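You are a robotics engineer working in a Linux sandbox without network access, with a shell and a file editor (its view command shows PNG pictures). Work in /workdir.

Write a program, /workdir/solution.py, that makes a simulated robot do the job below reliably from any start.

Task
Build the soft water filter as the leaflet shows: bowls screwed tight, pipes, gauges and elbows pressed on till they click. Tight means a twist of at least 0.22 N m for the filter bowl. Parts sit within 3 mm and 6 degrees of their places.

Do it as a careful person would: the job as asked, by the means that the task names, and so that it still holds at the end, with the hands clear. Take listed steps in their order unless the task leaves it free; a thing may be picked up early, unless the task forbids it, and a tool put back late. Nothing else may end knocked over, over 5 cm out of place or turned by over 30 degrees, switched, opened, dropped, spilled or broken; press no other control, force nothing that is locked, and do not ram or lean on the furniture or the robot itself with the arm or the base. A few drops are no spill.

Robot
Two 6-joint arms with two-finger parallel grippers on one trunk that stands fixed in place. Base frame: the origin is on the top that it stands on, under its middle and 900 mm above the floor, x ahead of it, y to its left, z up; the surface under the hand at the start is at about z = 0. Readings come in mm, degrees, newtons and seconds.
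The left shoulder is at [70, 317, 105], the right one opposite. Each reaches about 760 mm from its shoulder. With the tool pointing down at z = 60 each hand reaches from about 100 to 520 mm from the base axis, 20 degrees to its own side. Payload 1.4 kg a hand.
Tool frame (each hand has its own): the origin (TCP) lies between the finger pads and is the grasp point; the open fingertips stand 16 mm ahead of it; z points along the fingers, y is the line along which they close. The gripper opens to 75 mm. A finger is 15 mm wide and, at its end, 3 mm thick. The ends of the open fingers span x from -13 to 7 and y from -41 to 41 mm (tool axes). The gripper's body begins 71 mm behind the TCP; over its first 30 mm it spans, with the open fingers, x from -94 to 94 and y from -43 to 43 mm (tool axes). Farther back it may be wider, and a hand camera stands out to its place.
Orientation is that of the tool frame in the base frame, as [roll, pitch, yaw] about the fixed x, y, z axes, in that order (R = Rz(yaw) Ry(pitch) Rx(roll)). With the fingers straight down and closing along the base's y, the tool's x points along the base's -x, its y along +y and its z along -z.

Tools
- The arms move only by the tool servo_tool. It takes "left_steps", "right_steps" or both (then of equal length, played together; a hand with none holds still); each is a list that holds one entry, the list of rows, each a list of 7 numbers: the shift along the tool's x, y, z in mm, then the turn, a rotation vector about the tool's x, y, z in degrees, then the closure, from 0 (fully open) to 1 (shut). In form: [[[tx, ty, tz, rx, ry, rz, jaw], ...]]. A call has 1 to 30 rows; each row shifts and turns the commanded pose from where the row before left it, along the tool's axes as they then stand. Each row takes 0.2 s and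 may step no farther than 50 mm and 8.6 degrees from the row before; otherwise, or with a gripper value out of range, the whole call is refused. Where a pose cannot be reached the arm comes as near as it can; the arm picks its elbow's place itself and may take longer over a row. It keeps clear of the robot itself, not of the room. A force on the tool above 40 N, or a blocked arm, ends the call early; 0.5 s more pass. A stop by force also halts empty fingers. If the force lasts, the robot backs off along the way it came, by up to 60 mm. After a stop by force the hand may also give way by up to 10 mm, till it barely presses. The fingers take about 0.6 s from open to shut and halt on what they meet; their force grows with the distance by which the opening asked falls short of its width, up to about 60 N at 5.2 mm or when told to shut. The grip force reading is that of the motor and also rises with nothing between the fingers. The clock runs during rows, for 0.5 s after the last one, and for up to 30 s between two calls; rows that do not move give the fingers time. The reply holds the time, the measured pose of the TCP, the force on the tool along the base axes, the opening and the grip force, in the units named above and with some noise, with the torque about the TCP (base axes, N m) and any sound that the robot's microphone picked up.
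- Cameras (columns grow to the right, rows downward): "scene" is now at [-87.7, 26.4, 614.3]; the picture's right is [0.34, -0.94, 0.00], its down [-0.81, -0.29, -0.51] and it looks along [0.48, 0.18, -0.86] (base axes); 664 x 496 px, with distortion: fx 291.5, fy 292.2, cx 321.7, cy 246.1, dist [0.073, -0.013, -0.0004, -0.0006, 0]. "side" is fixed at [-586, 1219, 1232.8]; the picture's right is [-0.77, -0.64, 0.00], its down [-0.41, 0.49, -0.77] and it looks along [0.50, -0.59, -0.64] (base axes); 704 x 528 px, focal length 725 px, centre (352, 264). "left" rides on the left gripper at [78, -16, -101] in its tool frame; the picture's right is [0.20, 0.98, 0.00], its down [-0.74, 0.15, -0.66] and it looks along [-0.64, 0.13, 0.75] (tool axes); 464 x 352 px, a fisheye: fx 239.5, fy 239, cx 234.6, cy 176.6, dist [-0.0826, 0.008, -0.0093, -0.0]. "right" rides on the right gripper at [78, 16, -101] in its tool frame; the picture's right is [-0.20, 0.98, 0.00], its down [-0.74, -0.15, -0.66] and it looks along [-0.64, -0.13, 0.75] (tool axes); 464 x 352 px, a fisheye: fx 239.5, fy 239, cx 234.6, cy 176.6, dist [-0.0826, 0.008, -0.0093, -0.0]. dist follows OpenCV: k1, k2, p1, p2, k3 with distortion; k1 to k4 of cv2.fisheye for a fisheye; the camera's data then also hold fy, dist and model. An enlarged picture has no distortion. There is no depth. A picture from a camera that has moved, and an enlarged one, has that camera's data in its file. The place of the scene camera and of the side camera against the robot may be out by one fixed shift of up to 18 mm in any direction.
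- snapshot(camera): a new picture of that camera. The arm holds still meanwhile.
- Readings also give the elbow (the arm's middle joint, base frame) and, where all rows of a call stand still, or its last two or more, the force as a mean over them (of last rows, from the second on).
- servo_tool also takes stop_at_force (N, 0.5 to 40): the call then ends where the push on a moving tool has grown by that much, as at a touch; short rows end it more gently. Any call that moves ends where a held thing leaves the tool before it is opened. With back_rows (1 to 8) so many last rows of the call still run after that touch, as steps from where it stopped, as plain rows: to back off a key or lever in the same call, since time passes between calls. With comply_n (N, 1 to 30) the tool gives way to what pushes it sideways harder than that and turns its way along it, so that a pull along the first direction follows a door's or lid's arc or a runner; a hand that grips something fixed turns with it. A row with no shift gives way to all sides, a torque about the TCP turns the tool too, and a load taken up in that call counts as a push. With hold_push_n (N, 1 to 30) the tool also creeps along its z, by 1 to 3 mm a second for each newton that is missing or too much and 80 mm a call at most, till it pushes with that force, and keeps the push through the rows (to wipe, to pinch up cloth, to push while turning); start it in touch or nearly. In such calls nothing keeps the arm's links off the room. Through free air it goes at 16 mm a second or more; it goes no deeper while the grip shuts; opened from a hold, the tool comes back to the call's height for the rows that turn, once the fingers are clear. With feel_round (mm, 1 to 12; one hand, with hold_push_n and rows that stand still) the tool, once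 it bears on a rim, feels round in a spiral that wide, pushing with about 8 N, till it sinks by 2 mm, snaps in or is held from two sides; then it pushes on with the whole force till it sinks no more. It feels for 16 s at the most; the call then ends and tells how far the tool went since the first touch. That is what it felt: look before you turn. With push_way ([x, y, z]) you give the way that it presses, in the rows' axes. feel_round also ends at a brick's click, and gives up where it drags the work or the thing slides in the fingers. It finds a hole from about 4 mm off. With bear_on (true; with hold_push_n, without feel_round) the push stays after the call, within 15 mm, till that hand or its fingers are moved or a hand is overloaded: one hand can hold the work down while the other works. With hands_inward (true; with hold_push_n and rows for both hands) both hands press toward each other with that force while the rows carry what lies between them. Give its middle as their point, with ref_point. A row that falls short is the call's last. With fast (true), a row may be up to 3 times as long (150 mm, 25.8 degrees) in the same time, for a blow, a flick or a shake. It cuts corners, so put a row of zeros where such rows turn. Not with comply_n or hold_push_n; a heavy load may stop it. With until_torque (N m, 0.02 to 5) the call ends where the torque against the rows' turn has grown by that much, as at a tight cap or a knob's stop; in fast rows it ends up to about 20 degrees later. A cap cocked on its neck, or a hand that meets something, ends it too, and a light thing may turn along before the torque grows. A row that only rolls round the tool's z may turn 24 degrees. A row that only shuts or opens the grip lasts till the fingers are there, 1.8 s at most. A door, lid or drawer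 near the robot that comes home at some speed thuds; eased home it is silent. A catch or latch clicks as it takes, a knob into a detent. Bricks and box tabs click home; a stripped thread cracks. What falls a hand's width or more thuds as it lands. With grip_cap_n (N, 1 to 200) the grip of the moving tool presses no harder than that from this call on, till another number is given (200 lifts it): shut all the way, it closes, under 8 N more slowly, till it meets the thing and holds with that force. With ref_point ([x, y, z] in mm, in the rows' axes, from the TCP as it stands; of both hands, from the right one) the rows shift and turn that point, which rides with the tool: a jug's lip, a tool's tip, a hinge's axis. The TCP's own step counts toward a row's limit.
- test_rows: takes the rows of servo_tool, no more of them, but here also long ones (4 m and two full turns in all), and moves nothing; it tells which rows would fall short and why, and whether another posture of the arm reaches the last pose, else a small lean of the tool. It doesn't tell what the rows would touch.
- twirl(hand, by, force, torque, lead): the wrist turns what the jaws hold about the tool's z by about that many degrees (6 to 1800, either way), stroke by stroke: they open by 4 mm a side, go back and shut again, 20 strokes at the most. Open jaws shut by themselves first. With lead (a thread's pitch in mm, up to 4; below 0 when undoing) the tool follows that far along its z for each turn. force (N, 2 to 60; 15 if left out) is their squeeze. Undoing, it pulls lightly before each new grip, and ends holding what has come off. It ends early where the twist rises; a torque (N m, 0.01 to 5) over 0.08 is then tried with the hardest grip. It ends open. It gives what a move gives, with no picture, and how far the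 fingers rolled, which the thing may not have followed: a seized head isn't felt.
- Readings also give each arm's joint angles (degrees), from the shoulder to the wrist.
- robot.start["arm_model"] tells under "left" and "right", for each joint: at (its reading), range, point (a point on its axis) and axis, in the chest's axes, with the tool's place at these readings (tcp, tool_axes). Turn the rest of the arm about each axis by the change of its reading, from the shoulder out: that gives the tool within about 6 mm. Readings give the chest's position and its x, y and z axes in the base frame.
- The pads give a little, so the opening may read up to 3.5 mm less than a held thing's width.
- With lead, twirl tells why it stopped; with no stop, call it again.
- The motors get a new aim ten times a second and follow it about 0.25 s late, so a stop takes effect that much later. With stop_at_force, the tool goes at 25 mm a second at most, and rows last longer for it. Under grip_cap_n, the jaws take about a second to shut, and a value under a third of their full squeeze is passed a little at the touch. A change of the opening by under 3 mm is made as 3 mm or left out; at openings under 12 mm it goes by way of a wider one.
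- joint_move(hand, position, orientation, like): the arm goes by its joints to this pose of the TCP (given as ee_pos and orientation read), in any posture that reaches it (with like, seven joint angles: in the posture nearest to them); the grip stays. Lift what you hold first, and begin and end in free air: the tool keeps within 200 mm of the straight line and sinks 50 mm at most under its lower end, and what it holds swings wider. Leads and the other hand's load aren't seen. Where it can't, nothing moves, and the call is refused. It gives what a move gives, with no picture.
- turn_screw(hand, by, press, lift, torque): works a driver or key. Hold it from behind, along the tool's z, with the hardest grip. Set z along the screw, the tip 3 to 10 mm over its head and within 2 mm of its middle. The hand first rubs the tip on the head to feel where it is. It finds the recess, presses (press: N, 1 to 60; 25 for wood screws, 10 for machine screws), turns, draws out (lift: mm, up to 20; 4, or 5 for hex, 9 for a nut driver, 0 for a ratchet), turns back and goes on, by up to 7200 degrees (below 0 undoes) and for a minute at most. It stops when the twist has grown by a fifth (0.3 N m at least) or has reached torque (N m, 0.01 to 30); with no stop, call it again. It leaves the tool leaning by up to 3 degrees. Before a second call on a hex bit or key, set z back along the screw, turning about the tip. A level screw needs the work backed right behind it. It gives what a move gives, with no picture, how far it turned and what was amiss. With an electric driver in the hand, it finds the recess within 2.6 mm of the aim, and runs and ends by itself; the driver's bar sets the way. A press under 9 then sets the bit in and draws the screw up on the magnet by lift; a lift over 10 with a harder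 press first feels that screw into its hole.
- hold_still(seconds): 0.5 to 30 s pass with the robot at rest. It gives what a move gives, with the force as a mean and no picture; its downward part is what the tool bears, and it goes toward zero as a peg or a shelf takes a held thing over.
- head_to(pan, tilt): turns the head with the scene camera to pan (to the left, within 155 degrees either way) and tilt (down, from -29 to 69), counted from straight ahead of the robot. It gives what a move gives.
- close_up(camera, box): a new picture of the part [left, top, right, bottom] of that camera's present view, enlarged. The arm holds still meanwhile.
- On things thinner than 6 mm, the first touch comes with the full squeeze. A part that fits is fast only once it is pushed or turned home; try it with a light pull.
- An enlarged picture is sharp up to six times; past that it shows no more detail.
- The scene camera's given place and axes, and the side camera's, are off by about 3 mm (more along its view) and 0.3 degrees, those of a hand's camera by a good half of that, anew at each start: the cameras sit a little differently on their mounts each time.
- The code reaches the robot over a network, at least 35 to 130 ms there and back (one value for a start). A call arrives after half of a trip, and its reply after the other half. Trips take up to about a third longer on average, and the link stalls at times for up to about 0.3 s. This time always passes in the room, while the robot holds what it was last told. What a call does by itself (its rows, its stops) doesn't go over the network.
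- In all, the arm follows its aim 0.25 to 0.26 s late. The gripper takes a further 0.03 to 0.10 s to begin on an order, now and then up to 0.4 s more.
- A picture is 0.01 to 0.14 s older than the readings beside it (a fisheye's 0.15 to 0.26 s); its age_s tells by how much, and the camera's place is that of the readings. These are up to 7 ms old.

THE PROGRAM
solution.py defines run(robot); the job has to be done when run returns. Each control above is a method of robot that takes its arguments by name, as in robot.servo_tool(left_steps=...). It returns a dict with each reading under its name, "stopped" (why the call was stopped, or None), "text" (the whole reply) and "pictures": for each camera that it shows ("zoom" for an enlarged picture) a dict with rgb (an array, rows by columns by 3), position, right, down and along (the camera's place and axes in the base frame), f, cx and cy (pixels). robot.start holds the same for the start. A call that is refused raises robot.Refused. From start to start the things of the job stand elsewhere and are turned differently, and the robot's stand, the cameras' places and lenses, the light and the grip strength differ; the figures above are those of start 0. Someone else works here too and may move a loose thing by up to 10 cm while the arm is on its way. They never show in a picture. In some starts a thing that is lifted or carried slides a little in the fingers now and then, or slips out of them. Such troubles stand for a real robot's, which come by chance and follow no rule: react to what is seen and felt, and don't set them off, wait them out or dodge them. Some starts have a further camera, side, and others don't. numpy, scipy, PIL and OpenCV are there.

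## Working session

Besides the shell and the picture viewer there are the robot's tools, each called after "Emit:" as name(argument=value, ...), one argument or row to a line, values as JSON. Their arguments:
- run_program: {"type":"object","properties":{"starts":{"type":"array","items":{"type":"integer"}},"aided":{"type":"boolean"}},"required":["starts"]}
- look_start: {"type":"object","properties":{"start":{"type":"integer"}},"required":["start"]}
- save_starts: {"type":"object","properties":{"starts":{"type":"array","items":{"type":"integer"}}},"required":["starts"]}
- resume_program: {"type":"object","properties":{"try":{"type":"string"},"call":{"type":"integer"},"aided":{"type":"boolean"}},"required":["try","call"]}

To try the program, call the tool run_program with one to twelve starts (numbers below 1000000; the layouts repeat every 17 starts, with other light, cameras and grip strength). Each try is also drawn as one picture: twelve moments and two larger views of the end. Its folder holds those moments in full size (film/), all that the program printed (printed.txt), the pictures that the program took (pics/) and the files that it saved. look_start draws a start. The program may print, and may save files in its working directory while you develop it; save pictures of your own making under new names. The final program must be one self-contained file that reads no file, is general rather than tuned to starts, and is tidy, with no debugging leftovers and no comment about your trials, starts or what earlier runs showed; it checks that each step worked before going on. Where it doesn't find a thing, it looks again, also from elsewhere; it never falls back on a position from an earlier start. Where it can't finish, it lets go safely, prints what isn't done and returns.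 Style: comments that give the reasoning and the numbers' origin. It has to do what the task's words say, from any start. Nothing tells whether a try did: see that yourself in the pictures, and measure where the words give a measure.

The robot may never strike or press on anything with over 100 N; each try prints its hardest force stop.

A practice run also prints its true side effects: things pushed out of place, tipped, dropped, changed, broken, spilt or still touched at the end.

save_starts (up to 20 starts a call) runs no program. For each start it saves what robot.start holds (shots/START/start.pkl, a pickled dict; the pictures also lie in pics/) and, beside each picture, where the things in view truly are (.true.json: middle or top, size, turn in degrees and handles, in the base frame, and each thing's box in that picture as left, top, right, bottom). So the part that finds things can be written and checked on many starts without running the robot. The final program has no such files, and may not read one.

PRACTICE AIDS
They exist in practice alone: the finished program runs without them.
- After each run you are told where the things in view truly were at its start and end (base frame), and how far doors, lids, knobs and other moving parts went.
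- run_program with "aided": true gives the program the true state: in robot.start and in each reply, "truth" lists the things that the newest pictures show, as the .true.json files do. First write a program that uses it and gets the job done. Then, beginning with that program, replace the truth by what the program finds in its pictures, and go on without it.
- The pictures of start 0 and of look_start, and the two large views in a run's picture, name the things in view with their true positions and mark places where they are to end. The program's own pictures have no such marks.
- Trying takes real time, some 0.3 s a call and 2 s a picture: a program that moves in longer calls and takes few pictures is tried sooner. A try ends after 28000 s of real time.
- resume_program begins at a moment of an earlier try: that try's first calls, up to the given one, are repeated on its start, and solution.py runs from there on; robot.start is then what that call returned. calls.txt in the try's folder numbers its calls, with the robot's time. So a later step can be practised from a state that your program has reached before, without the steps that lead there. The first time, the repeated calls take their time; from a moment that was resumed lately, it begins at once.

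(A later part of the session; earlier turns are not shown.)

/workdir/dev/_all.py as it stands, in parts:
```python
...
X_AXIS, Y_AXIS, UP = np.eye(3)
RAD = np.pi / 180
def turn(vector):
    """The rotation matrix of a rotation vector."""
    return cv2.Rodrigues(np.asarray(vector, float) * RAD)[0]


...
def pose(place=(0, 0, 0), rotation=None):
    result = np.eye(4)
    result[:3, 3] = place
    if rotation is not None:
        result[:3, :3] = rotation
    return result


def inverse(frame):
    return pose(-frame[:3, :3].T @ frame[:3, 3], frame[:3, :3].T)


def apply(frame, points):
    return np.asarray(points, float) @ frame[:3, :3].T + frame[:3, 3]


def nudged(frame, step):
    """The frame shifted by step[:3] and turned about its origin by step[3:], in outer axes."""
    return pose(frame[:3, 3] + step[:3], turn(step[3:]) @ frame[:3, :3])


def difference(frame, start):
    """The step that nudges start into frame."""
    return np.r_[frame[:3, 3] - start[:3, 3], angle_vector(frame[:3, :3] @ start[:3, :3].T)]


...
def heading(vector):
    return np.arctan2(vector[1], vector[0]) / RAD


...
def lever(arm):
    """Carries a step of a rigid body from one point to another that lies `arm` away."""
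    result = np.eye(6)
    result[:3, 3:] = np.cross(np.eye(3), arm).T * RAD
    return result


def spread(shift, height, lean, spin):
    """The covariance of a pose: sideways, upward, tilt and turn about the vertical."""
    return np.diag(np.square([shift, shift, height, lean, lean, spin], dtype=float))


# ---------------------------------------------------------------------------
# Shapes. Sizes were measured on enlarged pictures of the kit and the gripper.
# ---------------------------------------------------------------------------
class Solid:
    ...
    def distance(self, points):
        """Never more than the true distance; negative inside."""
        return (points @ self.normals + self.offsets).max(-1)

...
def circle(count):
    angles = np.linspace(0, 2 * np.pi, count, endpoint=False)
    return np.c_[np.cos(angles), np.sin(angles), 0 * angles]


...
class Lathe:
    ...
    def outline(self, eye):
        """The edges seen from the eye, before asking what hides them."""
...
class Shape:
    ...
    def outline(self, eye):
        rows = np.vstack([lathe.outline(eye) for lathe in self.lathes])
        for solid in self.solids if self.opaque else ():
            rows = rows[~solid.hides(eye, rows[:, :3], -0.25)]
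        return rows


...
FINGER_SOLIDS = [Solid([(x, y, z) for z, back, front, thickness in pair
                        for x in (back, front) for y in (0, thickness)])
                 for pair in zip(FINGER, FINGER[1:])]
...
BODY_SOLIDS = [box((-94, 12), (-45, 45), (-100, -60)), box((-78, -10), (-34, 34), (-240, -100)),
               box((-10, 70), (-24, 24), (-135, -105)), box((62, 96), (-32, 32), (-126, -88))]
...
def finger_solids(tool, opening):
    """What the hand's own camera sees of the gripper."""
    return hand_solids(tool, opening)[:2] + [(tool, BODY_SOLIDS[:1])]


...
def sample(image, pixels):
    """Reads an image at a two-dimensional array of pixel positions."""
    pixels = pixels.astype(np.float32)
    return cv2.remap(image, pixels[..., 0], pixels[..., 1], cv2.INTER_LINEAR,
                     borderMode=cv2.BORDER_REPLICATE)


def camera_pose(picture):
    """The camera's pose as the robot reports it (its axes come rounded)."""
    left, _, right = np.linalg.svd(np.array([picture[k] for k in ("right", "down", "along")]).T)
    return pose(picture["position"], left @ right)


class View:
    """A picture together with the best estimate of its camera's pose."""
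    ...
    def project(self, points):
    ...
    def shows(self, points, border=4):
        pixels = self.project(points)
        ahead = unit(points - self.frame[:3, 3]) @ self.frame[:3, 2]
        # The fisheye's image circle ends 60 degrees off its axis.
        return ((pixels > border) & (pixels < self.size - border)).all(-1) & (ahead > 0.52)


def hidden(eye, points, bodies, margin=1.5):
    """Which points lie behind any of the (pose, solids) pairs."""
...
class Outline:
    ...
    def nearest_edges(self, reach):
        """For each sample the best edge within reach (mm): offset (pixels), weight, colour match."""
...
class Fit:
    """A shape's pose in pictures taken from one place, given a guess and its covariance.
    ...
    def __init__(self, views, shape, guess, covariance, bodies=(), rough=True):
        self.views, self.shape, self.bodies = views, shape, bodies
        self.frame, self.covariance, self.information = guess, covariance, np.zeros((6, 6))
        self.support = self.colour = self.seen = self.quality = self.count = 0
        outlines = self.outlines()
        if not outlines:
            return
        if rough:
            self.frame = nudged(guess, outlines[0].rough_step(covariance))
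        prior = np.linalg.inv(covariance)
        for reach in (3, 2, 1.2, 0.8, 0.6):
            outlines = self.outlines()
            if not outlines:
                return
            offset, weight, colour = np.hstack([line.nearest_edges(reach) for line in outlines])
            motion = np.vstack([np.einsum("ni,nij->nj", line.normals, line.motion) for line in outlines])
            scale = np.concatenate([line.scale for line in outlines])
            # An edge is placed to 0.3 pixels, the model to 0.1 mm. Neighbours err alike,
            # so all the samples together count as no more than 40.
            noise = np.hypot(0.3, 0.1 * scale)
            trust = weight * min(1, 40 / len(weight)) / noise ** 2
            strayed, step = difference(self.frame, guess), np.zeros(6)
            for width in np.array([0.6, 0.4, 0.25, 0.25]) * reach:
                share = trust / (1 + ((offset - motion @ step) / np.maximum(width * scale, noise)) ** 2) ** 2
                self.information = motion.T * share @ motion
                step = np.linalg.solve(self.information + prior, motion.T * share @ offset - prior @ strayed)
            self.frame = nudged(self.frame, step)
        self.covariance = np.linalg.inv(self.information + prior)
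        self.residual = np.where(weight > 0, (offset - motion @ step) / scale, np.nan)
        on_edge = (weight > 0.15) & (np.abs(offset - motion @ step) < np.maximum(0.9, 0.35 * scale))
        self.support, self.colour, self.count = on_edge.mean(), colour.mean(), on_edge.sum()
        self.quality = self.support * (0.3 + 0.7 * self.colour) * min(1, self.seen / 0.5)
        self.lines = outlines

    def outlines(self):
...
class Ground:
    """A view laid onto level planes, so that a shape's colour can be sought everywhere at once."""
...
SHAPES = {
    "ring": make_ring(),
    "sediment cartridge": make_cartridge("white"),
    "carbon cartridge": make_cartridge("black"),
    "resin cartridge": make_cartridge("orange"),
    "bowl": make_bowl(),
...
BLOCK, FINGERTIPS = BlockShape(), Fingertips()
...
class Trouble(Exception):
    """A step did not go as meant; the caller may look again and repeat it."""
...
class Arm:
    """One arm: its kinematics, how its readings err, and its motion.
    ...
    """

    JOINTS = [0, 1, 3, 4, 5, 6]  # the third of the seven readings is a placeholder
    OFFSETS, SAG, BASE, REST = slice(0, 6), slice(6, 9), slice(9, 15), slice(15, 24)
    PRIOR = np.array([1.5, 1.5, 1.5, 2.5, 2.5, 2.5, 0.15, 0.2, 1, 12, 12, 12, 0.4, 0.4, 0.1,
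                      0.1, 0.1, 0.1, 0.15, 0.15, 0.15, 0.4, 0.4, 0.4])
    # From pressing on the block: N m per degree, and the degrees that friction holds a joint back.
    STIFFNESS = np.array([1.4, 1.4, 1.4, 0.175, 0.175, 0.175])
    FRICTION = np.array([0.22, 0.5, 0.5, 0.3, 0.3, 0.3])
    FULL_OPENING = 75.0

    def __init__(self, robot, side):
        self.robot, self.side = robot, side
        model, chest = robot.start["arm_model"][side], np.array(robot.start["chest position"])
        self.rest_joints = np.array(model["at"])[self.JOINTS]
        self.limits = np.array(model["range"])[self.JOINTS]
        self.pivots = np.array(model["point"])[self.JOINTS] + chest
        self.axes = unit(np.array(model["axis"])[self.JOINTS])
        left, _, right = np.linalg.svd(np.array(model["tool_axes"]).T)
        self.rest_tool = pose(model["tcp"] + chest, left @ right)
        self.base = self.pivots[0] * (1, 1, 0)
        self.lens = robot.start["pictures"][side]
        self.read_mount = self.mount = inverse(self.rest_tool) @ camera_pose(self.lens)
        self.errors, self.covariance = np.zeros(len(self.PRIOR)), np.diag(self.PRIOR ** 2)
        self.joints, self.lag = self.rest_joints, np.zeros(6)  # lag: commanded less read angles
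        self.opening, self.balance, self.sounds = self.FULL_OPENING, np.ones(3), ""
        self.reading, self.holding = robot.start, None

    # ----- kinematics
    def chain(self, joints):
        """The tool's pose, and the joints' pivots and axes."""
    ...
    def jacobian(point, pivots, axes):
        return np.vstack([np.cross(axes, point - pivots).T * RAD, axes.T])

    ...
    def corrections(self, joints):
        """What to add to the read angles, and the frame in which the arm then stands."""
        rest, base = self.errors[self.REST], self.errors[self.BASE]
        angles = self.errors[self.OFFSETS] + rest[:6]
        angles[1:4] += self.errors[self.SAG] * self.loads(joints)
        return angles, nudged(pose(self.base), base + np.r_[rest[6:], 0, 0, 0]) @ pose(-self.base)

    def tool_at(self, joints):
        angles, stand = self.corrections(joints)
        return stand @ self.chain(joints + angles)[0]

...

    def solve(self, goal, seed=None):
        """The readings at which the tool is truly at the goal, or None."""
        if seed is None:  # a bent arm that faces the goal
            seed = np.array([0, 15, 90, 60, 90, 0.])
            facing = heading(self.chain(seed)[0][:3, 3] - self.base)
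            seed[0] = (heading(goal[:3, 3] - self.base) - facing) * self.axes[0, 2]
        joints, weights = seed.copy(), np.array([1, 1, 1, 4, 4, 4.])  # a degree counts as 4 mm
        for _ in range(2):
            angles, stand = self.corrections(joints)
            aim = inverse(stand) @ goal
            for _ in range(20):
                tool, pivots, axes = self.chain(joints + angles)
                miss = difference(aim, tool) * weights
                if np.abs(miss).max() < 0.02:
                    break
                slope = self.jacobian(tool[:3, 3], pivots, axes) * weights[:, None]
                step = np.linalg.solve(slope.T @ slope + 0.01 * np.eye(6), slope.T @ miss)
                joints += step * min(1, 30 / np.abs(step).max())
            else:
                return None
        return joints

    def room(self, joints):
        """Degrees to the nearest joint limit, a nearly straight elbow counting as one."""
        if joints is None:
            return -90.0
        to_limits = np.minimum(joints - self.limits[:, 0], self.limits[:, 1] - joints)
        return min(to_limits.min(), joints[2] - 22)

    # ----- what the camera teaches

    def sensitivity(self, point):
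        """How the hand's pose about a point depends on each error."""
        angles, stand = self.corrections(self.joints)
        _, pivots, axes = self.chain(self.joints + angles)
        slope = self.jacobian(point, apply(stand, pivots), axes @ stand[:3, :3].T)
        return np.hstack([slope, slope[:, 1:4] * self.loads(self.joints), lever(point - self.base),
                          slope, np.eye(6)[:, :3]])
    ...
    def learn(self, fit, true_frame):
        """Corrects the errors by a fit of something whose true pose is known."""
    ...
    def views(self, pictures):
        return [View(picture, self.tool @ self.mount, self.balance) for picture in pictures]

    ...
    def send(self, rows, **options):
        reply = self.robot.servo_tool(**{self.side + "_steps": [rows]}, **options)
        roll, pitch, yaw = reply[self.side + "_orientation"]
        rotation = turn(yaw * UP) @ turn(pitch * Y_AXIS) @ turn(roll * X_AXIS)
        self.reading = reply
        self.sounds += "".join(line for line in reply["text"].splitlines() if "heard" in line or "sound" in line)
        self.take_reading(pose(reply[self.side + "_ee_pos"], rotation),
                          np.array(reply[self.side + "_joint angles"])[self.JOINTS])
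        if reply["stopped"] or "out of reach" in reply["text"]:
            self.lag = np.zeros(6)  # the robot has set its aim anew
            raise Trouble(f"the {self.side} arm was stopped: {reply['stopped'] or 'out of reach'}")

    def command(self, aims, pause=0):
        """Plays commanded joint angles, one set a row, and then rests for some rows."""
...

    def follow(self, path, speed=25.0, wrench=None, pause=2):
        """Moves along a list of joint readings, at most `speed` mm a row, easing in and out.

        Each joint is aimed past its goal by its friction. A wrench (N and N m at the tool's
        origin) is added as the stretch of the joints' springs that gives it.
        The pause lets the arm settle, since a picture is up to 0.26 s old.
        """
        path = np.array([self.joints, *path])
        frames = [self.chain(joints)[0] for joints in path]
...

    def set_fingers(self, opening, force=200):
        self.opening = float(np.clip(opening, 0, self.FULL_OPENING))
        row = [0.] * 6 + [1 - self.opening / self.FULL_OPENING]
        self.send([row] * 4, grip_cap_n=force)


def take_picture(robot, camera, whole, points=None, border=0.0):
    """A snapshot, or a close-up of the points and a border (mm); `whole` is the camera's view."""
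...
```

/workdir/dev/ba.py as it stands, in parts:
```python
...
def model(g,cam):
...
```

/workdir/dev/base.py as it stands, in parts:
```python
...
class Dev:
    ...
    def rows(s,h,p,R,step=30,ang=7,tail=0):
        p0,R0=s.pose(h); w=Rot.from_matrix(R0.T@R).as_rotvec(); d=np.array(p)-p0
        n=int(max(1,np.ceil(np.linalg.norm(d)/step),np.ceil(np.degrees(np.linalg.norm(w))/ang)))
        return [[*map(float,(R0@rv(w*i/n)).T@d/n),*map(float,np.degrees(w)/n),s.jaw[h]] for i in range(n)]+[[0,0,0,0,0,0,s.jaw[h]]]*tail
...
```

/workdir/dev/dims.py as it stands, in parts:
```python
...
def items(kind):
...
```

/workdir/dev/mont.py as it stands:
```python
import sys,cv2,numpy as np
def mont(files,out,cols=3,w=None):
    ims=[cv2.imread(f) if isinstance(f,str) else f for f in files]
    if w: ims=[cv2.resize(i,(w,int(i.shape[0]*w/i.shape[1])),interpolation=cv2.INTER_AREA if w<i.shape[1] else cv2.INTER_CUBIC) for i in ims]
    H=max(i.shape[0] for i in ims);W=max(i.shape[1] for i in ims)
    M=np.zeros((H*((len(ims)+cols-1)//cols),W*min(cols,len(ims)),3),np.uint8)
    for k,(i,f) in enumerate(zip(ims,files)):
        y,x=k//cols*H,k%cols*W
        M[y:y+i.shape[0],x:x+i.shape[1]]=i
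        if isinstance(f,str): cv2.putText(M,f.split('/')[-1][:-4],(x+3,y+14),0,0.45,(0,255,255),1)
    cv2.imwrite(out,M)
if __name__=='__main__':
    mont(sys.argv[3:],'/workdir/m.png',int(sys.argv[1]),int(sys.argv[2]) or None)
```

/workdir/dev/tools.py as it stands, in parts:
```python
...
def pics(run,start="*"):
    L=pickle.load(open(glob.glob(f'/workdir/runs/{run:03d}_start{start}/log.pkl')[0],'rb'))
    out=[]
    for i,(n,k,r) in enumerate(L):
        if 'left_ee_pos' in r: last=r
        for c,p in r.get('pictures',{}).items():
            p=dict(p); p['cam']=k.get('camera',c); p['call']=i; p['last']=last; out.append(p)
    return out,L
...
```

```bash
cd /workdir/dev; python3 - <<'E'
s=open('src/c_vision.py').read()
a=s.index('        prior = np.linalg.inv(covariance)\n'); b=s.index('        self.covariance = np.linalg.inv(self.information + prior)')
s=s[:a]+'''        for reach in (3, 2, 1.2, 0.8, 0.6):
            outlines = self.outlines()
            if not outlines:
                return
            offset, weight, colour = np.hstack([line.nearest_edges(reach) for line in outlines])
            motion = np.vstack([np.einsum("ni,nij->nj", line.normals, line.motion) for line in outlines])
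            scale = np.concatenate([line.scale for line in outlines])
            # An edge is placed to 0.3 pixels, the model to 0.1 mm. Neighbours err alike, so all
            # the samples together count as no more than 40. Blur can also swell the whole outline,
            # which would pass for nearness: that swelling is a seventh unknown.
            noise = np.hypot(0.3, 0.1 * scale)
            motion = np.c_[motion, 0.5 * noise]
            prior = np.eye(7)
            prior[:6, :6] = np.linalg.inv(covariance)
            trust = weight * min(1, 40 / len(weight)) / noise ** 2
            strayed, step = np.r_[difference(self.frame, guess), 0], np.zeros(7)
            for width in np.array([0.6, 0.4, 0.25, 0.25]) * reach:
                share = trust / (1 + ((offset - motion @ step) / np.maximum(width * scale, noise)) ** 2) ** 2
                normal = motion.T * share @ motion + prior
                step = np.linalg.solve(normal, motion.T * share @ offset - prior @ strayed)
            self.frame = nudged(self.frame, step[:6])
        self.covariance = np.linalg.inv(normal)[:6, :6]
        self.information = np.linalg.inv(self.covariance) - prior[:6, :6]
'''+s[s.index('        self.residual =',b):]
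s=s.replace("        self.residual = np.where(weight > 0, (offset - motion @ step) / scale, np.nan)\n","").replace("        self.lines = outlines\n","")
open('src/c_vision.py','w').write(s)

s=open('src/d_arm.py').read()
s=s.replace("FRICTION = np.array([0.22, 0.5, 0.5, 0.3, 0.3, 0.3])","FRICTION = np.array([0.26, 0.52, 0.56, 0.44, 0.42, 0.36])")
s=s.replace('''        self.limits = np.array(model["range"])[self.JOINTS]
''','''        self.limits = np.array(model["range"])[self.JOINTS]
        self.limits[2, 0] = max(self.limits[2, 0], 20)  # a straighter elbow is hard to steer
''')
s=s.replace('''        self.reading, self.holding = robot.start, None
''','''        self.reading = robot.start
        self.part = self.held = None  # what the fingers hold, and its pose in the tool's frame
''')
a=s.index('    def solve('); b=s.index('    # ----- what the camera teaches')
s=s[:a]+'''    def nearest(self, goal, seed=None, firmness=4.0, margin=0.0):
        """The readings within the joints' limits that bring the tool nearest to the goal.

        A degree of its turn counts as `firmness` mm.
        """
        if seed is None:  # a bent arm that faces the goal
            seed = np.array([0, 15, 90, 60, 90, 0.])
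            facing = heading(self.chain(seed)[0][:3, 3] - self.base)
            seed[0] = (heading(goal[:3, 3] - self.base) - facing) * self.axes[0, 2]
        low, high = self.limits[:, 0] + margin, self.limits[:, 1] - margin
        joints, weights = seed.clip(low, high), np.repeat([1, firmness], 3)
        for _ in range(2):
            angles, stand = self.corrections(joints)
            aim = inverse(stand) @ goal
            for _ in range(15):
                tool, pivots, axes = self.chain(joints + angles)
                miss = difference(aim, tool) * weights
                slope = self.jacobian(tool[:3, 3], pivots, axes) * weights[:, None]
                for _ in range(3):
                    step = np.linalg.solve(slope.T @ slope + 0.002 * np.eye(6), slope.T @ miss)
                    stuck = ((joints <= low) & (step < 0)) | ((joints >= high) & (step > 0))
                    if not stuck.any():
                        break
                    slope[:, stuck] = 0
                joints = (joints + step * 30 / max(30, np.abs(step).max())).clip(low, high)
                if np.abs(step).max() < 0.05:
                    break
        return joints

    def room(self, joints):
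        """Degrees to the nearest joint limit."""
        return np.minimum(joints - self.limits[:, 0], self.limits[:, 1] - joints).min()

    def solve(self, goal, seed=None):
        """The readings at which the tool is truly at the goal, or None."""
        joints = self.nearest(goal, seed)
        return joints if np.abs(difference(goal, self.tool_at(joints))).max() < 0.5 else None

    def stretch(self, joints, force, point):
        """How far to aim past the joints' angles to push down with a force at a point of the tool."""
        tool, pivots, axes = self.chain(joints)
        return -force * 1e-3 / RAD * self.jacobian(apply(tool, point), pivots, axes)[2] / self.STIFFNESS

'''+s[b:]
a=s.index('    def follow('); b=s.index('    def set_fingers')
s=s[:a]+'''    def follow(self, path, speed=25.0, stretch=0.0, pause=2):
        """Moves along a list of joint readings, at most `speed` mm a row, easing in and out.

        Each joint is aimed past its goal by its friction, and by the stretch of a push.
        The pause lets the arm settle, since a picture is up to 0.26 s old.
        """
        path = np.array([self.joints, *path])
        frames = [self.chain(joints)[0] for joints in path]
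        steps = np.array([difference(after, before) for before, after in zip(frames, frames[1:])])
        sizes = np.maximum(np.linalg.norm(steps[:, :3], axis=1), 5 * np.linalg.norm(steps[:, 3:], axis=1))
        marks = np.r_[0, np.cumsum(sizes + 1e-6)]
        strain = self.lag - self.lag.clip(-self.FRICTION, self.FRICTION)
        count = int(np.ceil(1.5 * marks[-1] / speed + np.abs(stretch - strain).max() / 2))
        shares = np.linspace(0, 1, count + 1)
        shares = shares ** 2 * (3 - 2 * shares)
        goals = np.array([np.interp(shares * marks[-1], marks, column) for column in path.T]).T
        drag, aims = np.zeros(6), []
        for share, before, goal in zip(shares[1:], goals, goals[1:]):
            # A joint stops within 0.15 degrees of its goal, so one that is within 0.1 is left at rest.
            drag = (drag + (goal - before) / 0.1).clip(-1, 1)
            aims.append(goal + drag * self.FRICTION + (1 - share) * strain + share * stretch)
        self.command(np.clip(aims, self.limits[:, 0], self.limits[:, 1]), pause)

    def line(self, goal):
        """Joint readings along the straight way to a pose, as far as the limits let the arm follow."""
        step = difference(goal, self.tool)
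        count = int(max(np.linalg.norm(step[:3]) / 12, np.linalg.norm(step[3:]) / 5)) + 1
        path = [self.joints]
        for number in range(1, count + 1):
            path.append(self.nearest(nudged(self.tool, step * number / count), path[-1], 1, 0.7))
        return path[1:]

    def move(self, goal, speed=20.0, force=0.0):
        """One straight move, ending in a downward push along the axis of what is held."""
        path = self.line(goal)
        point = np.zeros(3) if self.held is None else self.held[:3, 3]
        self.follow(path, speed, self.stretch(path[-1], force, point))

    def settle(self, goal, tolerance=0.7, tries=5):
        """Moves to a pose, and corrects till the mouth of what is held is over its place."""
        point = np.eye(4) if self.held is None else self.held
        for _ in range(tries):
            self.move(goal, 12)
            miss = difference(goal @ point, self.tool @ point)
            if np.linalg.norm(miss * (1, 1, 0.5, 0.4, 0.4, 0.4)) < tolerance:
                break
        if np.linalg.norm(miss[:3]) > 5:
            raise Trouble(f"the {self.side} hand does not get to its place")

'''+s[b:]
s=s.replace('''        self.sounds += "".join(line for line in reply["text"].splitlines() if "heard" in line or "sound" in line)
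''','''        self.clicks += "click" in reply["text"]
''').replace('''self.opening, self.balance, self.sounds = self.FULL_OPENING, np.ones(3), ""''','''self.opening, self.balance, self.clicks = self.FULL_OPENING, np.ones(3), 0''')
open('src/d_arm.py','w').write(s)
E
cat > src/e_bench.py <<'E'
# ---------------------------------------------------------------------------
# The bench: what is where
# ---------------------------------------------------------------------------

class Seat:
    """A part's place on the block; `entry` is the height at which its mouth meets its guide."""

    def __init__(self, name, kind, place, entry, spin=0):
        self.name, self.kind, self.entry = name, kind, entry
        self.local = pose(place, turn(spin * UP))
        self.part, self.done = None, False


def leaflet():
    """The seats in the leaflet's order. Tall parts go on from the far end, past no neighbours."""
    stages = list(zip(("sediment", "carbon", "resin"), BLOCK.NECKS))
    nipples, stud = BLOCK.NIPPLES, BLOCK.NIPPLE_HEIGHT
    bowl_entry = SHAPES["resin cartridge"].height
    return ([Seat(f"{name} sealing ring", "ring", neck, BLOCK.NECK_HEIGHT) for name, neck in stages]
            + [Seat(f"{name} cartridge", f"{name} cartridge", neck, BLOCK.SPIGOT_HEIGHT)
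               for name, neck in stages[::-1]]
            + [Seat(f"{name} bowl", "bowl", neck + 5 * UP, bowl_entry - 5) for name, neck in stages[::-1]]
            + [Seat("first link pipe", "link pipe", (nipples[2] + nipples[3]) / 2, stud),
               Seat("second link pipe", "link pipe", (nipples[4] + nipples[5]) / 2, stud),
               Seat("inlet gauge", "gauge", nipples[1], stud),
               Seat("outlet gauge", "gauge", nipples[6], stud),
               Seat("inlet elbow", "inlet elbow", nipples[0], stud),
               Seat("outlet elbow", "outlet elbow", nipples[7], stud, spin=180)])


class Part:
    def __init__(self, kind, frame):
        self.kind, self.shape, self.frame = kind, SHAPES[kind], frame

    @property
    def middle(self):
        return apply(self.frame, self.shape.middle)


class Bench:
    """The block, the parts found so far and the two arms. Its frame is the scene camera's, made level."""

    def __init__(self, robot):
        self.robot, self.seats, self.parts = robot, leaflet(), []
        self.arms = [Arm(robot, side) for side in ("left", "right")]
        self.block = self.scene = None
        self.scene_error, self.scene_balance = np.eye(4), np.ones(3)

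    @property
    def board(self):
        return self.block[2, 3] - BLOCK.THICKNESS

    def place_of(self, seat):
        return self.block @ seat.local

    def loose(self, kind=None):
        """The parts that are neither held nor on their seats."""
        busy = [seat.part for seat in self.seats] + [arm.part for arm in self.arms]
        return [part for part in self.parts if part not in busy and kind in (None, part.kind)]

    def missing(self, kind):
        return sum(seat.kind == kind for seat in self.seats) - sum(part.kind == kind for part in self.parts)

    def bodies(self, without=None):
        """All that may hide a thing, as (pose, solids) pairs."""
        result = [] if without is BLOCK else [(self.block, BLOCK.solids)]
        for arm in self.arms:
            result += finger_solids(arm.tool, arm.width)
            if arm.part:
                arm.part.frame = arm.tool @ arm.held
        return result + [(part.frame, part.shape.solids) for part in self.parts
                         if part is not without and part.shape.opaque]

    # ----- the scene camera

    def scene_view(self, points=None, border=0.0):
        picture = take_picture(self.robot, "scene", self.scene, points, border)
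        view = View(picture, self.scene_error @ camera_pose(picture), self.scene_balance)
        if points is None:
            self.scene = view
        return view

    def find_block(self):
        """Seeks the block all over the scene picture. Gives its pose, or None."""
        view = self.scene_view()
        # Its top lies about 40 mm over the surface that the robot stands on.
        rests = [pose(40 * UP, turn(angle * UP)) for angle in range(-90, 90, 6)]
        spots = Ground(view, (50, -650), (750, 800), cell=5).spots(BLOCK, rests, 300)[:6]
        fits = [Fit([view], BLOCK, spot @ pose(rotation=turn(flip * UP)), spread(10, 8, 0.3, 3))
                for spot in spots for flip in (0, 180)]
        best = max(fits, key=lambda fit: fit.support * fit.seen, default=None)
        if best is None or best.support < 0.65:
            return None
        near = self.scene_view(apply(best.frame, BLOCK.slab.points), 15)
        fit = Fit([near], BLOCK, best.frame, spread(3, 4, 0.3, 1))
        self.scene_balance = self.scene_balance * white_balance(near, fit.frame, [])
        return fit.frame if fit.support > 0.6 else None

    def anchor(self, seen):
        """Fixes the bench's frame: the block is level, whatever tilt the scene camera gave it."""
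        self.block = pose(seen[:3, 3], turn(heading(seen[:3, 0]) * UP))
        self.scene_error = self.block @ inverse(seen)

    # ----- the hand cameras

    def sight_block(self, arm, view=None):
        """Corrects the arm by a picture of the block. Gives the fit."""
        view = view or arm.views([arm.picture()])[0]
        doubt = arm.doubt(self.block[:3, 3]) + spread(0.5, 0.5, 0.1, 0.2)
        fit = Fit([view], BLOCK, self.block, doubt, self.bodies(BLOCK))
        fit.good = fit.support > 0.6 and fit.count > 40
        trace("  block", arm.side, lever(arm.tool[:3, 3] - self.block[:3, 3]) @ difference(fit.frame, self.block), fit)
        if fit.good:
            arm.learn(fit, self.block)
        return fit

    def close_view(self, arm, part, border=8.0):
        return arm.views([arm.picture(apply(part.frame, part.shape.corners), border)])[0]

    # ----- finding parts

    def rests(self, kind):
        """The ways in which a part may rest, with its middle over the origin."""
        shape = SHAPES[kind]
        spins = range(0, shape.period or 1, 20)
        heights = (0, 7) if kind == "ring" else (0,)  # the rings come on bars of that height
        return [pose((self.board + height) * UP, turn(spin * UP)) for height in heights for spin in spins]

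    def detect(self, view, kinds=SHAPES):
        """Adds the missing parts of these kinds that the view shows."""
        low, high = self.block[:2, 3] - (240, 620), self.block[:2, 3] + (260, 620)
        ground, found = Ground(view, low, high), []
        for kind in kinds:
            shape = SHAPES[kind]
            if not self.missing(kind):
                continue
            spots = [spot for spot in ground.spots(shape, self.rests(kind), 3 * shape.radius)
                     if not self.taken(Part(kind, spot))]
            for spot in spots[:self.missing(kind) + 4]:
                fit = Fit([view], shape, spot, spread(3, 2 if kind == "ring" else 1, 0.7, 10), self.bodies())
                found.append((fit.quality, Part(kind, fit.frame)))
                trace("  try", kind, fit.frame[:3, 3], fit, level=2)
        for quality, part in sorted(found, key=lambda item: -item[0]):
            if quality > 0.5 and self.missing(part.kind) and not self.taken(part):
                self.parts.append(part)
                trace("  found", part.kind, part.frame[:3, 3], round(quality, 2))

    def taken(self, part):
        """Whether a supposed part would overlap the block or a known part."""
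        core = apply(part.frame, part.shape.core)
        for frame, solids in [(self.block, [BLOCK.slab])] + [(p.frame, p.shape.solids) for p in self.parts]:
            local = apply(inverse(frame), np.vstack([core, core.mean(0)]))
            if min(solid.distance(local).min() for solid in solids) < -1:
                return True
        return False

    def scan_scene(self, kinds=SHAPES):
        """Looks over the bench in three overlapping close-ups."""
        for y in (0, 340, -340):
            if any(self.missing(kind) for kind in kinds):
                corners = itertools.product((-150, 170), (y - 190, y + 190), (-BLOCK.THICKNESS, 30))
                self.detect(self.scene_view(self.block[:3, 3] + np.array(list(corners))), kinds)


def white_balance(view, block, bodies):
    """The gains that make the block's top a neutral grey."""
    points = apply(block, BLOCK.core)
    points = points[view.shows(points) & ~hidden(view.frame[:3, 3], points, bodies)]
    if len(points) < 6:
        return np.ones(3)
    white = np.median(sample(view.image, view.project(points)[None])[0], axis=0)
    return white.mean() / white


E
cat > wrap.py <<'E'

# ---- dev wrapper
import pickle, time, traceback
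np.set_printoptions(precision=1,suppress=True,linewidth=220)
Fit.__str__=lambda f:'s%.2f c%.2f v%.2f q%.2f n%d'%(f.support,f.colour,f.seen,f.quality,f.count)
TR=[]; CUR=[None]; LEVEL=[1]
def trace(*a,level=1):
    R=CUR[0]; s=' '.join('%.1f'%x if isinstance(x,(float,np.floating)) and abs(x)>=1 else '%.2f'%x if isinstance(x,(float,np.floating)) else str(x) for x in a)
    if R is None:
        if level<=LEVEL[0]: print(s)
        return
    TR.append(('%4d '%(len(R.log)-1))+('~' if level>1 else ' ')+s)
    for x in a:
        if isinstance(x,Fit): R.fits.append((len(R.log)-1,s,[(R.index.get(id(v.picture)),v.frame) for v in x.views],next((k for k,v in SHAPES.items() if v is x.shape),'block' if x.shape is BLOCK else 'tips'),x.frame,x.guess,x.prior,[(fr,next((k for k,v in ALLSOL().items() if v is so),'palm')) for fr,so in x.bodies]))
def ALLSOL(): return {**{k:v.solids for k,v in SHAPES.items()},'block':BLOCK.solids,'finger':FINGER_SOLIDS}
_init=Fit.__init__
def _finit(s,views,shape,guess,covariance,*a,**k): s.guess,s.prior=guess,covariance; _init(s,views,shape,guess,covariance,*a,**k)
Fit.__init__=_finit
class Logger:
    def __init__(s,robot): s._r=robot; s.start=robot.start; s.Refused=robot.Refused; s.log=[('start',{},robot.start,{})]; s.fits=[]; s.index={}; CUR[0]=s
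    def __getattr__(s,name):
        def f(**k):
            r=getattr(s._r,name)(**k); s.log.append((name,k,r,{}))
            for c,p in r.get('pictures',{}).items(): s.index[id(p)]=(len(s.log)-1,c)
            extra=[l for l in r['text'].split('\n') if not l.startswith(('left_','right_','chest','head pan','clock','left joints','right joints')) and 'times; it has' not in l and l!='taken']
            if extra or r.get('stopped'): trace('   !',name,r.get('stopped'),extra)
            return r
        return f
    def note(s,**k): s.log[-1][3].update(k)
    def save(s):
        for e in s.log:
            for p in e[2].get('pictures',{}).values():
                if 'rgb' in p: p['png']=cv2.imencode('.jpg',p.pop('rgb'),[cv2.IMWRITE_JPEG_QUALITY,97,cv2.IMWRITE_JPEG_SAMPLING_FACTOR,cv2.IMWRITE_JPEG_SAMPLING_FACTOR_444])[1]
        pickle.dump(s.log,open('log.pkl','wb')); pickle.dump(s.fits,open('fits.pkl','wb')); open('trace.txt','w').write('\n'.join(TR)+'\n')
_print=print
def print(*a):
    _print(*a)
    if CUR[0]: trace('#',*a)
_run=globals().get('run')
def run(robot):
    R=Logger(robot); t=time.process_time()
    try: (globals().get('main') or _run)(R)
    except Exception: traceback.print_exc(); trace(traceback.format_exc())
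    _print('cpu %.0f'%(time.process_time()-t)); R.save()
E
cat > lib.py <<'E'
import glob,pickle,time,sys,json
_src=''.join(open(f).read() for f in sorted(glob.glob('/workdir/dev/src/*.py')))+open('/workdir/dev/wrap.py').read()
open('/workdir/dev/_all.py','w').write(_src)
exec(compile(_src,'/workdir/dev/_all.py','exec'))
from mont import mont
def folder(run,start='*'): return glob.glob(f'/workdir/runs/{run:03d}_start{start}')[0]
def rgb(p):
    if 'rgb' not in p: p['rgb']=cv2.imdecode(p['png'],1)
    return p
def load(run,start='*'): return pickle.load(open(folder(run,start)+'/log.pkl','rb'))
def pics(run,start='*'):
    L=load(run,start); out=[]
    for i,e in enumerate(L):
        n,k,r=e[:3]
        if 'left_ee_pos' in r: last=r
        for c,p in r.get('pictures',{}).items():
            p=rgb(dict(p)); p['cam']=k.get('camera',c); p['call']=i; p['last']=last; out.append(p)
    return out,L
def readtool(p,h=None):
    from scipy.spatial.transform import Rotation as Rot
    h=h or p['cam']; return pose(p['last'][h+'_ee_pos'],Rot.from_euler('xyz',p['last'][h+'_orientation'],degrees=True).as_matrix())
def show(fits,vi=0,crop=True,size=460,view=None,text=None):
    fits=fits if isinstance(fits,list) else [fits]; v=view or fits[0].views[vi]; im=v.picture['rgb'][...,::-1].copy(); U=[]
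    for f in fits:
        eye=v.frame[:3,3]; rows=f.shape.outline(apply(inverse(f.frame),eye)); X=apply(f.frame,rows[:,:3]); hid=hidden(eye,X,f.bodies); U+=list(zip(v.project(X),hid))
    P=np.array([u for u,_ in U]); H,W=im.shape[:2]; x0=y0=0; s=size/max(H,W)
    if crop:
        lo=np.clip(P.min(0),0,[W,H]);hi=np.clip(P.max(0),0,[W,H]); c=(lo+hi)/2; r=min(max((hi-lo).max()*.7,10),max(H,W)/2); x0,y0=c-r; s=size/(2*r)
    M=np.array([[s,0,-x0*s],[0,s,-y0*s]]); im=cv2.warpAffine(im,M,(size,size if crop else int(H*s)),flags=cv2.INTER_CUBIC)
    for u,hid in U:
        if np.abs(u).max()<5000: cv2.circle(im,(int((u[0]-x0)*s*16),int((u[1]-y0)*s*16)),14,(0,0,255) if hid else (0,255,255),-1,cv2.LINE_AA,4)
    cv2.putText(im,text or str(fits[0]),(3,im.shape[0]-6),0,.45,(255,255,0),1)
    return im
def truth(st,cam='scene'):
    d=json.load(open(glob.glob(f'/workdir/shots/{st}/**/*{cam}*.true.json',recursive=True)[0])); return d if isinstance(d,list) else d['things']
class Rec: pass
def fits(run,start='*',L=None):
    L=L or load(run,start); out=[]; S={**ALLSOL(),'palm':BODY_SOLIDS[:1]}
    for call,s,vs,kind,fr,guess,prior,bod in pickle.load(open(folder(run,start)+'/fits.pkl','rb')):
        r=Rec(); r.call,r.text,r.kind,r.frame,r.guess,r.prior=call,s,kind,fr,guess,prior; r.shape={**SHAPES,'block':BLOCK,'tips':FINGERTIPS}[kind]; r.bodies=[(f,S[k]) for f,k in bod]; r.vs=vs; r.L=L; out.append(r)
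    return out
Rec.views=property(lambda r:[View(rgb(r.L[i[0]][2]['pictures'][i[1]]),f) for i,f in r.vs])
E
cat > sh.py <<'E'
# python3 sh.py RUN START call call ... : overlays of the traced fits at those calls (or plain pictures)
from lib import *
run,st=int(sys.argv[1]),sys.argv[2]; L=load(run,st); F=fits(run,st,L); ims=[]
for c in sys.argv[3:]:
    plain=c.endswith('p'); c=int(c.rstrip('p')); G=[] if plain else [f for f in F if f.call==c][-6:]
    for f in G: ims.append(show(f,text='%d %s %s'%(c,f.kind[:8],f.text[-30:]),size=440))
    if not G:
        for p in L[c][2].get('pictures',{}).values():
            im=rgb(p)['rgb'][...,::-1]; im=cv2.resize(im,(440,int(440*im.shape[0]/im.shape[1]))); cv2.putText(im,str(c),(3,14),0,.5,(255,255,0),1); ims.append(im)
mont(ims,'/workdir/m.png',4)
E
cat > t10.py <<'E'
from lib import *
LEVEL[0]=int(sys.argv[1])
class Rb: pass
for run,st in((8,3),(9,0),(9,1),(9,8),(9,13))[:int(sys.argv[2])]:
    P,L=pics(run,st); R=Rb(); R.start=L[0][2]; B=Bench(R); Z=[p for p in P if p['cam']=='scene' and 'dist' not in p]
    Bf=[e[3]['Bf'] for e in L if 'Bf' in e[3]][0]; v=View(Z[1],camera_pose(Z[1])); f=Fit([v],BLOCK,Bf,spread(10,8,.3,2)); print('START',st,f,difference(f.frame,Bf))
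    B.anchor(f.frame); bal=white_balance(v,f.frame,[]); print(bal*100); t=time.time()
    for a in B.arms: a.joints=np.array(Z[0]['last'][a.side+'_joint angles'])[a.JOINTS]
    for i in(1,0,2): B.detect(View(Z[i],B.scene_error@camera_pose(Z[i]),bal))
    print(time.time()-t,[(p.kind,(apply(inverse(B.block),p.frame[:3,3])+(335,180,37)).round().tolist()) for p in B.parts],{k:B.missing(k) for k in SHAPES if B.missing(k)})
E
python3 t10.py 2 1
```

```text
START 3 s0.98 c0.96 v1.00 q0.95 n466 [-4.   7.2  0.4 -0.   0.   0.2]
[ 96.8  99.2 104.2]
  try sediment cartridge [506.8 121.6   9.5] s0.23 c0.90 v1.00 q0.21 n22
  try sediment cartridge [507.1  13.2   9.5] s0.52 c0.89 v0.85 q0.48 n43
  try sediment cartridge [91.  21.2  9.4] s0.00 c0.00 v0.00 q0.00 n0
  try carbon cartridge [100.  327.7   9.3] s0.58 c0.72 v0.27 q0.25 n15
  try resin cartridge [344.3 401.4   9.2] s0.81 c0.94 v1.00 q0.78 n78
  try bowl [437.9 400.5  10.1] s0.81 c0.89 v0.83 q0.75 n101
  try bowl [416.  466.6  10.2] s0.34 c0.27 v0.58 q0.17 n30
  try link pipe [253.3 403.5  10.4] s0.64 c0.70 v0.72 q0.51 n81
  try link pipe [542.5  87.1   9.3] s0.51 c0.84 v1.00 q0.45 n86
  try link pipe [116.4 338.    9.8] s0.68 c0.60 v0.38 q0.37 n47
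  try link pipe [570.9   1.    9.2] s0.29 c0.61 v0.60 q0.21 n33
  try link pipe [570.1 140.2  10. ] s0.27 c0.36 v0.84 q0.15 n38
  try link pipe [91.  15.2  9.4] s0.00 c0.00 v0.00 q0.00 n0
  try gauge [376.6 325.9   9.4] s0.26 c0.98 v0.54 q0.26 n21
  try gauge [473.3   9.    9.4] s0.20 c0.86 v1.00 q0.18 n30
  try gauge [377.9  43.7   9.3] s0.30 c0.96 v0.56 q0.29 n24
  try gauge [258.3  43.7   9.4] s0.33 c0.87 v1.00 q0.30 n44
  try gauge [472.1 118.4   9.3] s0.20 c0.85 v1.00 q0.18 n30
  try gauge [264.7 324.6   9.3] s0.29 c0.83 v0.78 q0.26 n33
  try inlet elbow [508.3 461.   10.6] s0.20 c0.79 v0.47 q0.16 n12
  try inlet elbow [491.6 537.3  10.6] s0.32 c0.64 v0.31 q0.14 n12
  try inlet elbow [412.2 404.4   9.7] s0.24 c0.21 v1.00 q0.11 n33
  found resin cartridge [344.3 401.4   9.2] 0.78
  found bowl [437.9 400.5  10.1] 0.75
  found link pipe [253.3 403.5  10.4] 0.51
  try sediment cartridge [344.1 485.8   9.1] s0.94 c0.83 v1.00 q0.83 n90
  try sediment cartridge [267.1 688.6   9.3] s0.14 c0.74 v0.53 q0.11 n7
  try sediment cartridge [363.  761.2   9.4] s0.00 c0.00 v0.00 q0.00 n0
  try sediment cartridge [134.8 428.4   9.4] s0.24 c0.70 v0.61 q0.19 n14
  try sediment cartridge [543.2 707.3  11.6] s0.54 c0.61 v0.50 q0.39 n26
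  try carbon cartridge [343.8 570.5   9. ] s1.00 c0.86 v0.74 q0.90 n71
  try carbon cartridge [162.2 477.2   9.5] s0.11 c0.36 v1.00 q0.06 n11
  try carbon cartridge [395.  741.2   9.4] s0.00 c0.00 v0.00 q0.00 n0
  try carbon cartridge [366.8 622.3   9.4] s0.15 c0.80 v0.34 q0.09 n5
  try carbon cartridge [463.  741.2   9.4] s0.00 c0.00 v0.00 q0.00 n0
  try bowl [438.2 570.    9.7] s0.71 c0.73 v1.00 q0.58 n107
  try bowl [438.2 485.2   9.7] s0.80 c0.83 v0.97 q0.71 n117
  try link pipe [344.2 586.9   9.9] s0.34 c0.81 v0.84 q0.29 n46
  try link pipe [213.  520.2   9.3] s0.28 c0.96 v1.00 q0.27 n48
  try link pipe [117.8 601.6   9.2] s0.02 c0.99 v0.73 q0.02 n2
  try link pipe [342.8 498.8  10.2] s0.52 c0.63 v1.00 q0.38 n87
  try link pipe [293.  749.2   9.4] s0.00 c0.00 v0.00 q0.00 n0
  try gauge [244.1 485.    9.4] s0.85 c0.94 v1.00 q0.82 n131
  try gauge [317.9 459.7   9.5] s0.19 c0.88 v1.00 q0.18 n30
  try gauge [141.9 439.2  10.2] s0.24 c0.89 v0.74 q0.22 n26
  try gauge [510.6 688.4  10.7] s0.50 c0.80 v1.00 q0.43 n78
  try gauge [266.1 231.2   9.9] s0.36 c0.86 v0.61 q0.33 n31
  try gauge [131.4 494.9   9.1] s0.25 c0.79 v0.80 q0.22 n30
  try inlet elbow [511.  459.2   9.4] s0.00 c0.00 v0.03 q0.00 n0
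  try inlet elbow [512.6 547.3   9.2] s0.21 c0.69 v1.00 q0.16 n27
  try inlet elbow [509.1 641.3  10.8] s0.26 c0.57 v1.00 q0.18 n34
  try inlet elbow [410.7 482.4   9.6] s0.24 c0.18 v0.95 q0.10 n30
  try outlet elbow [577.1 617.4   9.2] s0.27 c0.41 v0.66 q0.16 n23
  try outlet elbow [ 91.  643.2   9.4] s0.00 c0.00 v0.00 q0.00 n0
  try outlet elbow [ 91.  611.2   9.4] s0.00 c0.00 v0.05 q0.00 n0
  found carbon cartridge [343.8 570.5   9. ] 0.90
  found sediment cartridge [344.1 485.8   9.1] 0.83
  found gauge [244.1 485.    9.4] 0.82
  found bowl [438.2 485.2   9.7] 0.71
  found bowl [438.2 570.    9.7] 0.58
  try ring [ 435.7 -232.2   16.2] s0.73 c0.99 v1.00 q0.73 n97
  try ring [ 335.9 -232.4   16.1] s0.69 c0.99 v1.00 q0.68 n91
  try ring [ 339.7 -149.4    9.9] s0.70 c0.98 v1.00 q0.69 n92
  try link pipe [ 260.2 -319.9    9.7] s0.37 c0.90 v1.00 q0.35 n67
  try link pipe [ 435.3 -142.2    9.4] s0.91 c0.85 v1.00 q0.81 n162
  try link pipe [ 409.  -318.8    9.4] s0.00 c0.00 v0.00 q0.00 n0
  try link pipe [ 431.  -398.8    9.4] s0.00 c0.00 v0.00 q0.00 n0
  try link pipe [499.1  65.9   9.3] s0.42 c0.71 v0.93 q0.34 n71
  try gauge [ 245.9 -152.5    9.5] s0.74 c0.94 v1.00 q0.71 n102
  try gauge [263.4  41.8   9.7] s0.27 c0.88 v0.82 q0.25 n30
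  try gauge [ 247.3 -307.1    9.3] s0.31 c0.82 v1.00 q0.27 n45
  try gauge [488.1  89.7   9.5] s0.28 c0.80 v0.65 q0.24 n28
  try gauge [ 251.5 -360.7    9.3] s0.23 c0.77 v1.00 q0.19 n34
  try inlet elbow [554.8 -16.1   9.4] s0.58 c0.46 v0.48 q0.35 n38
  try inlet elbow [521.7 -14.3   9.7] s0.48 c0.20 v0.63 q0.21 n38
  try inlet elbow [ 567.2 -258.4    9.4] s0.39 c0.19 v1.00 q0.17 n50
  try outlet elbow [ 245.9 -222.2    9.5] s0.79 c0.99 v1.00 q0.79 n106
  try outlet elbow [ 529.5 -123.2    9.4] s0.50 c0.27 v1.00 q0.24 n68
  found link pipe [ 435.3 -142.2    9.4] 0.81
  found outlet elbow [ 245.9 -222.2    9.5] 0.79
  found ring [ 435.7 -232.2   16.2] 0.73
  found gauge [ 245.9 -152.5    9.5] 0.71
  found ring [ 339.7 -149.4    9.9] 0.69
  found ring [ 335.9 -232.4   16.1] 0.68
10.06860089302063 [('resin cartridge', [349.0, 394.0, 9.0]), ('bowl', [442.0, 393.0, 10.0]), ('link pipe', [258.0, 397.0, 10.0]), ('carbon cartridge', [349.0, 563.0, 9.0]), ('sediment cartridge', [349.0, 479.0, 9.0]), ('gauge', [249.0, 478.0, 9.0]), ('bowl', [443.0, 478.0, 9.0]), ('bowl', [443.0, 562.0, 9.0]), ('link pipe', [438.0, -150.0, 9.0]), ('outlet elbow', [249.0, -229.0, 9.0]), ('ring', [439.0, -240.0, 16.0]), ('gauge', [249.0, -160.0, 9.0]), ('ring', [343.0, -157.0, 10.0]), ('ring', [339.0, -240.0, 16.0])] {'inlet elbow': 1}
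```

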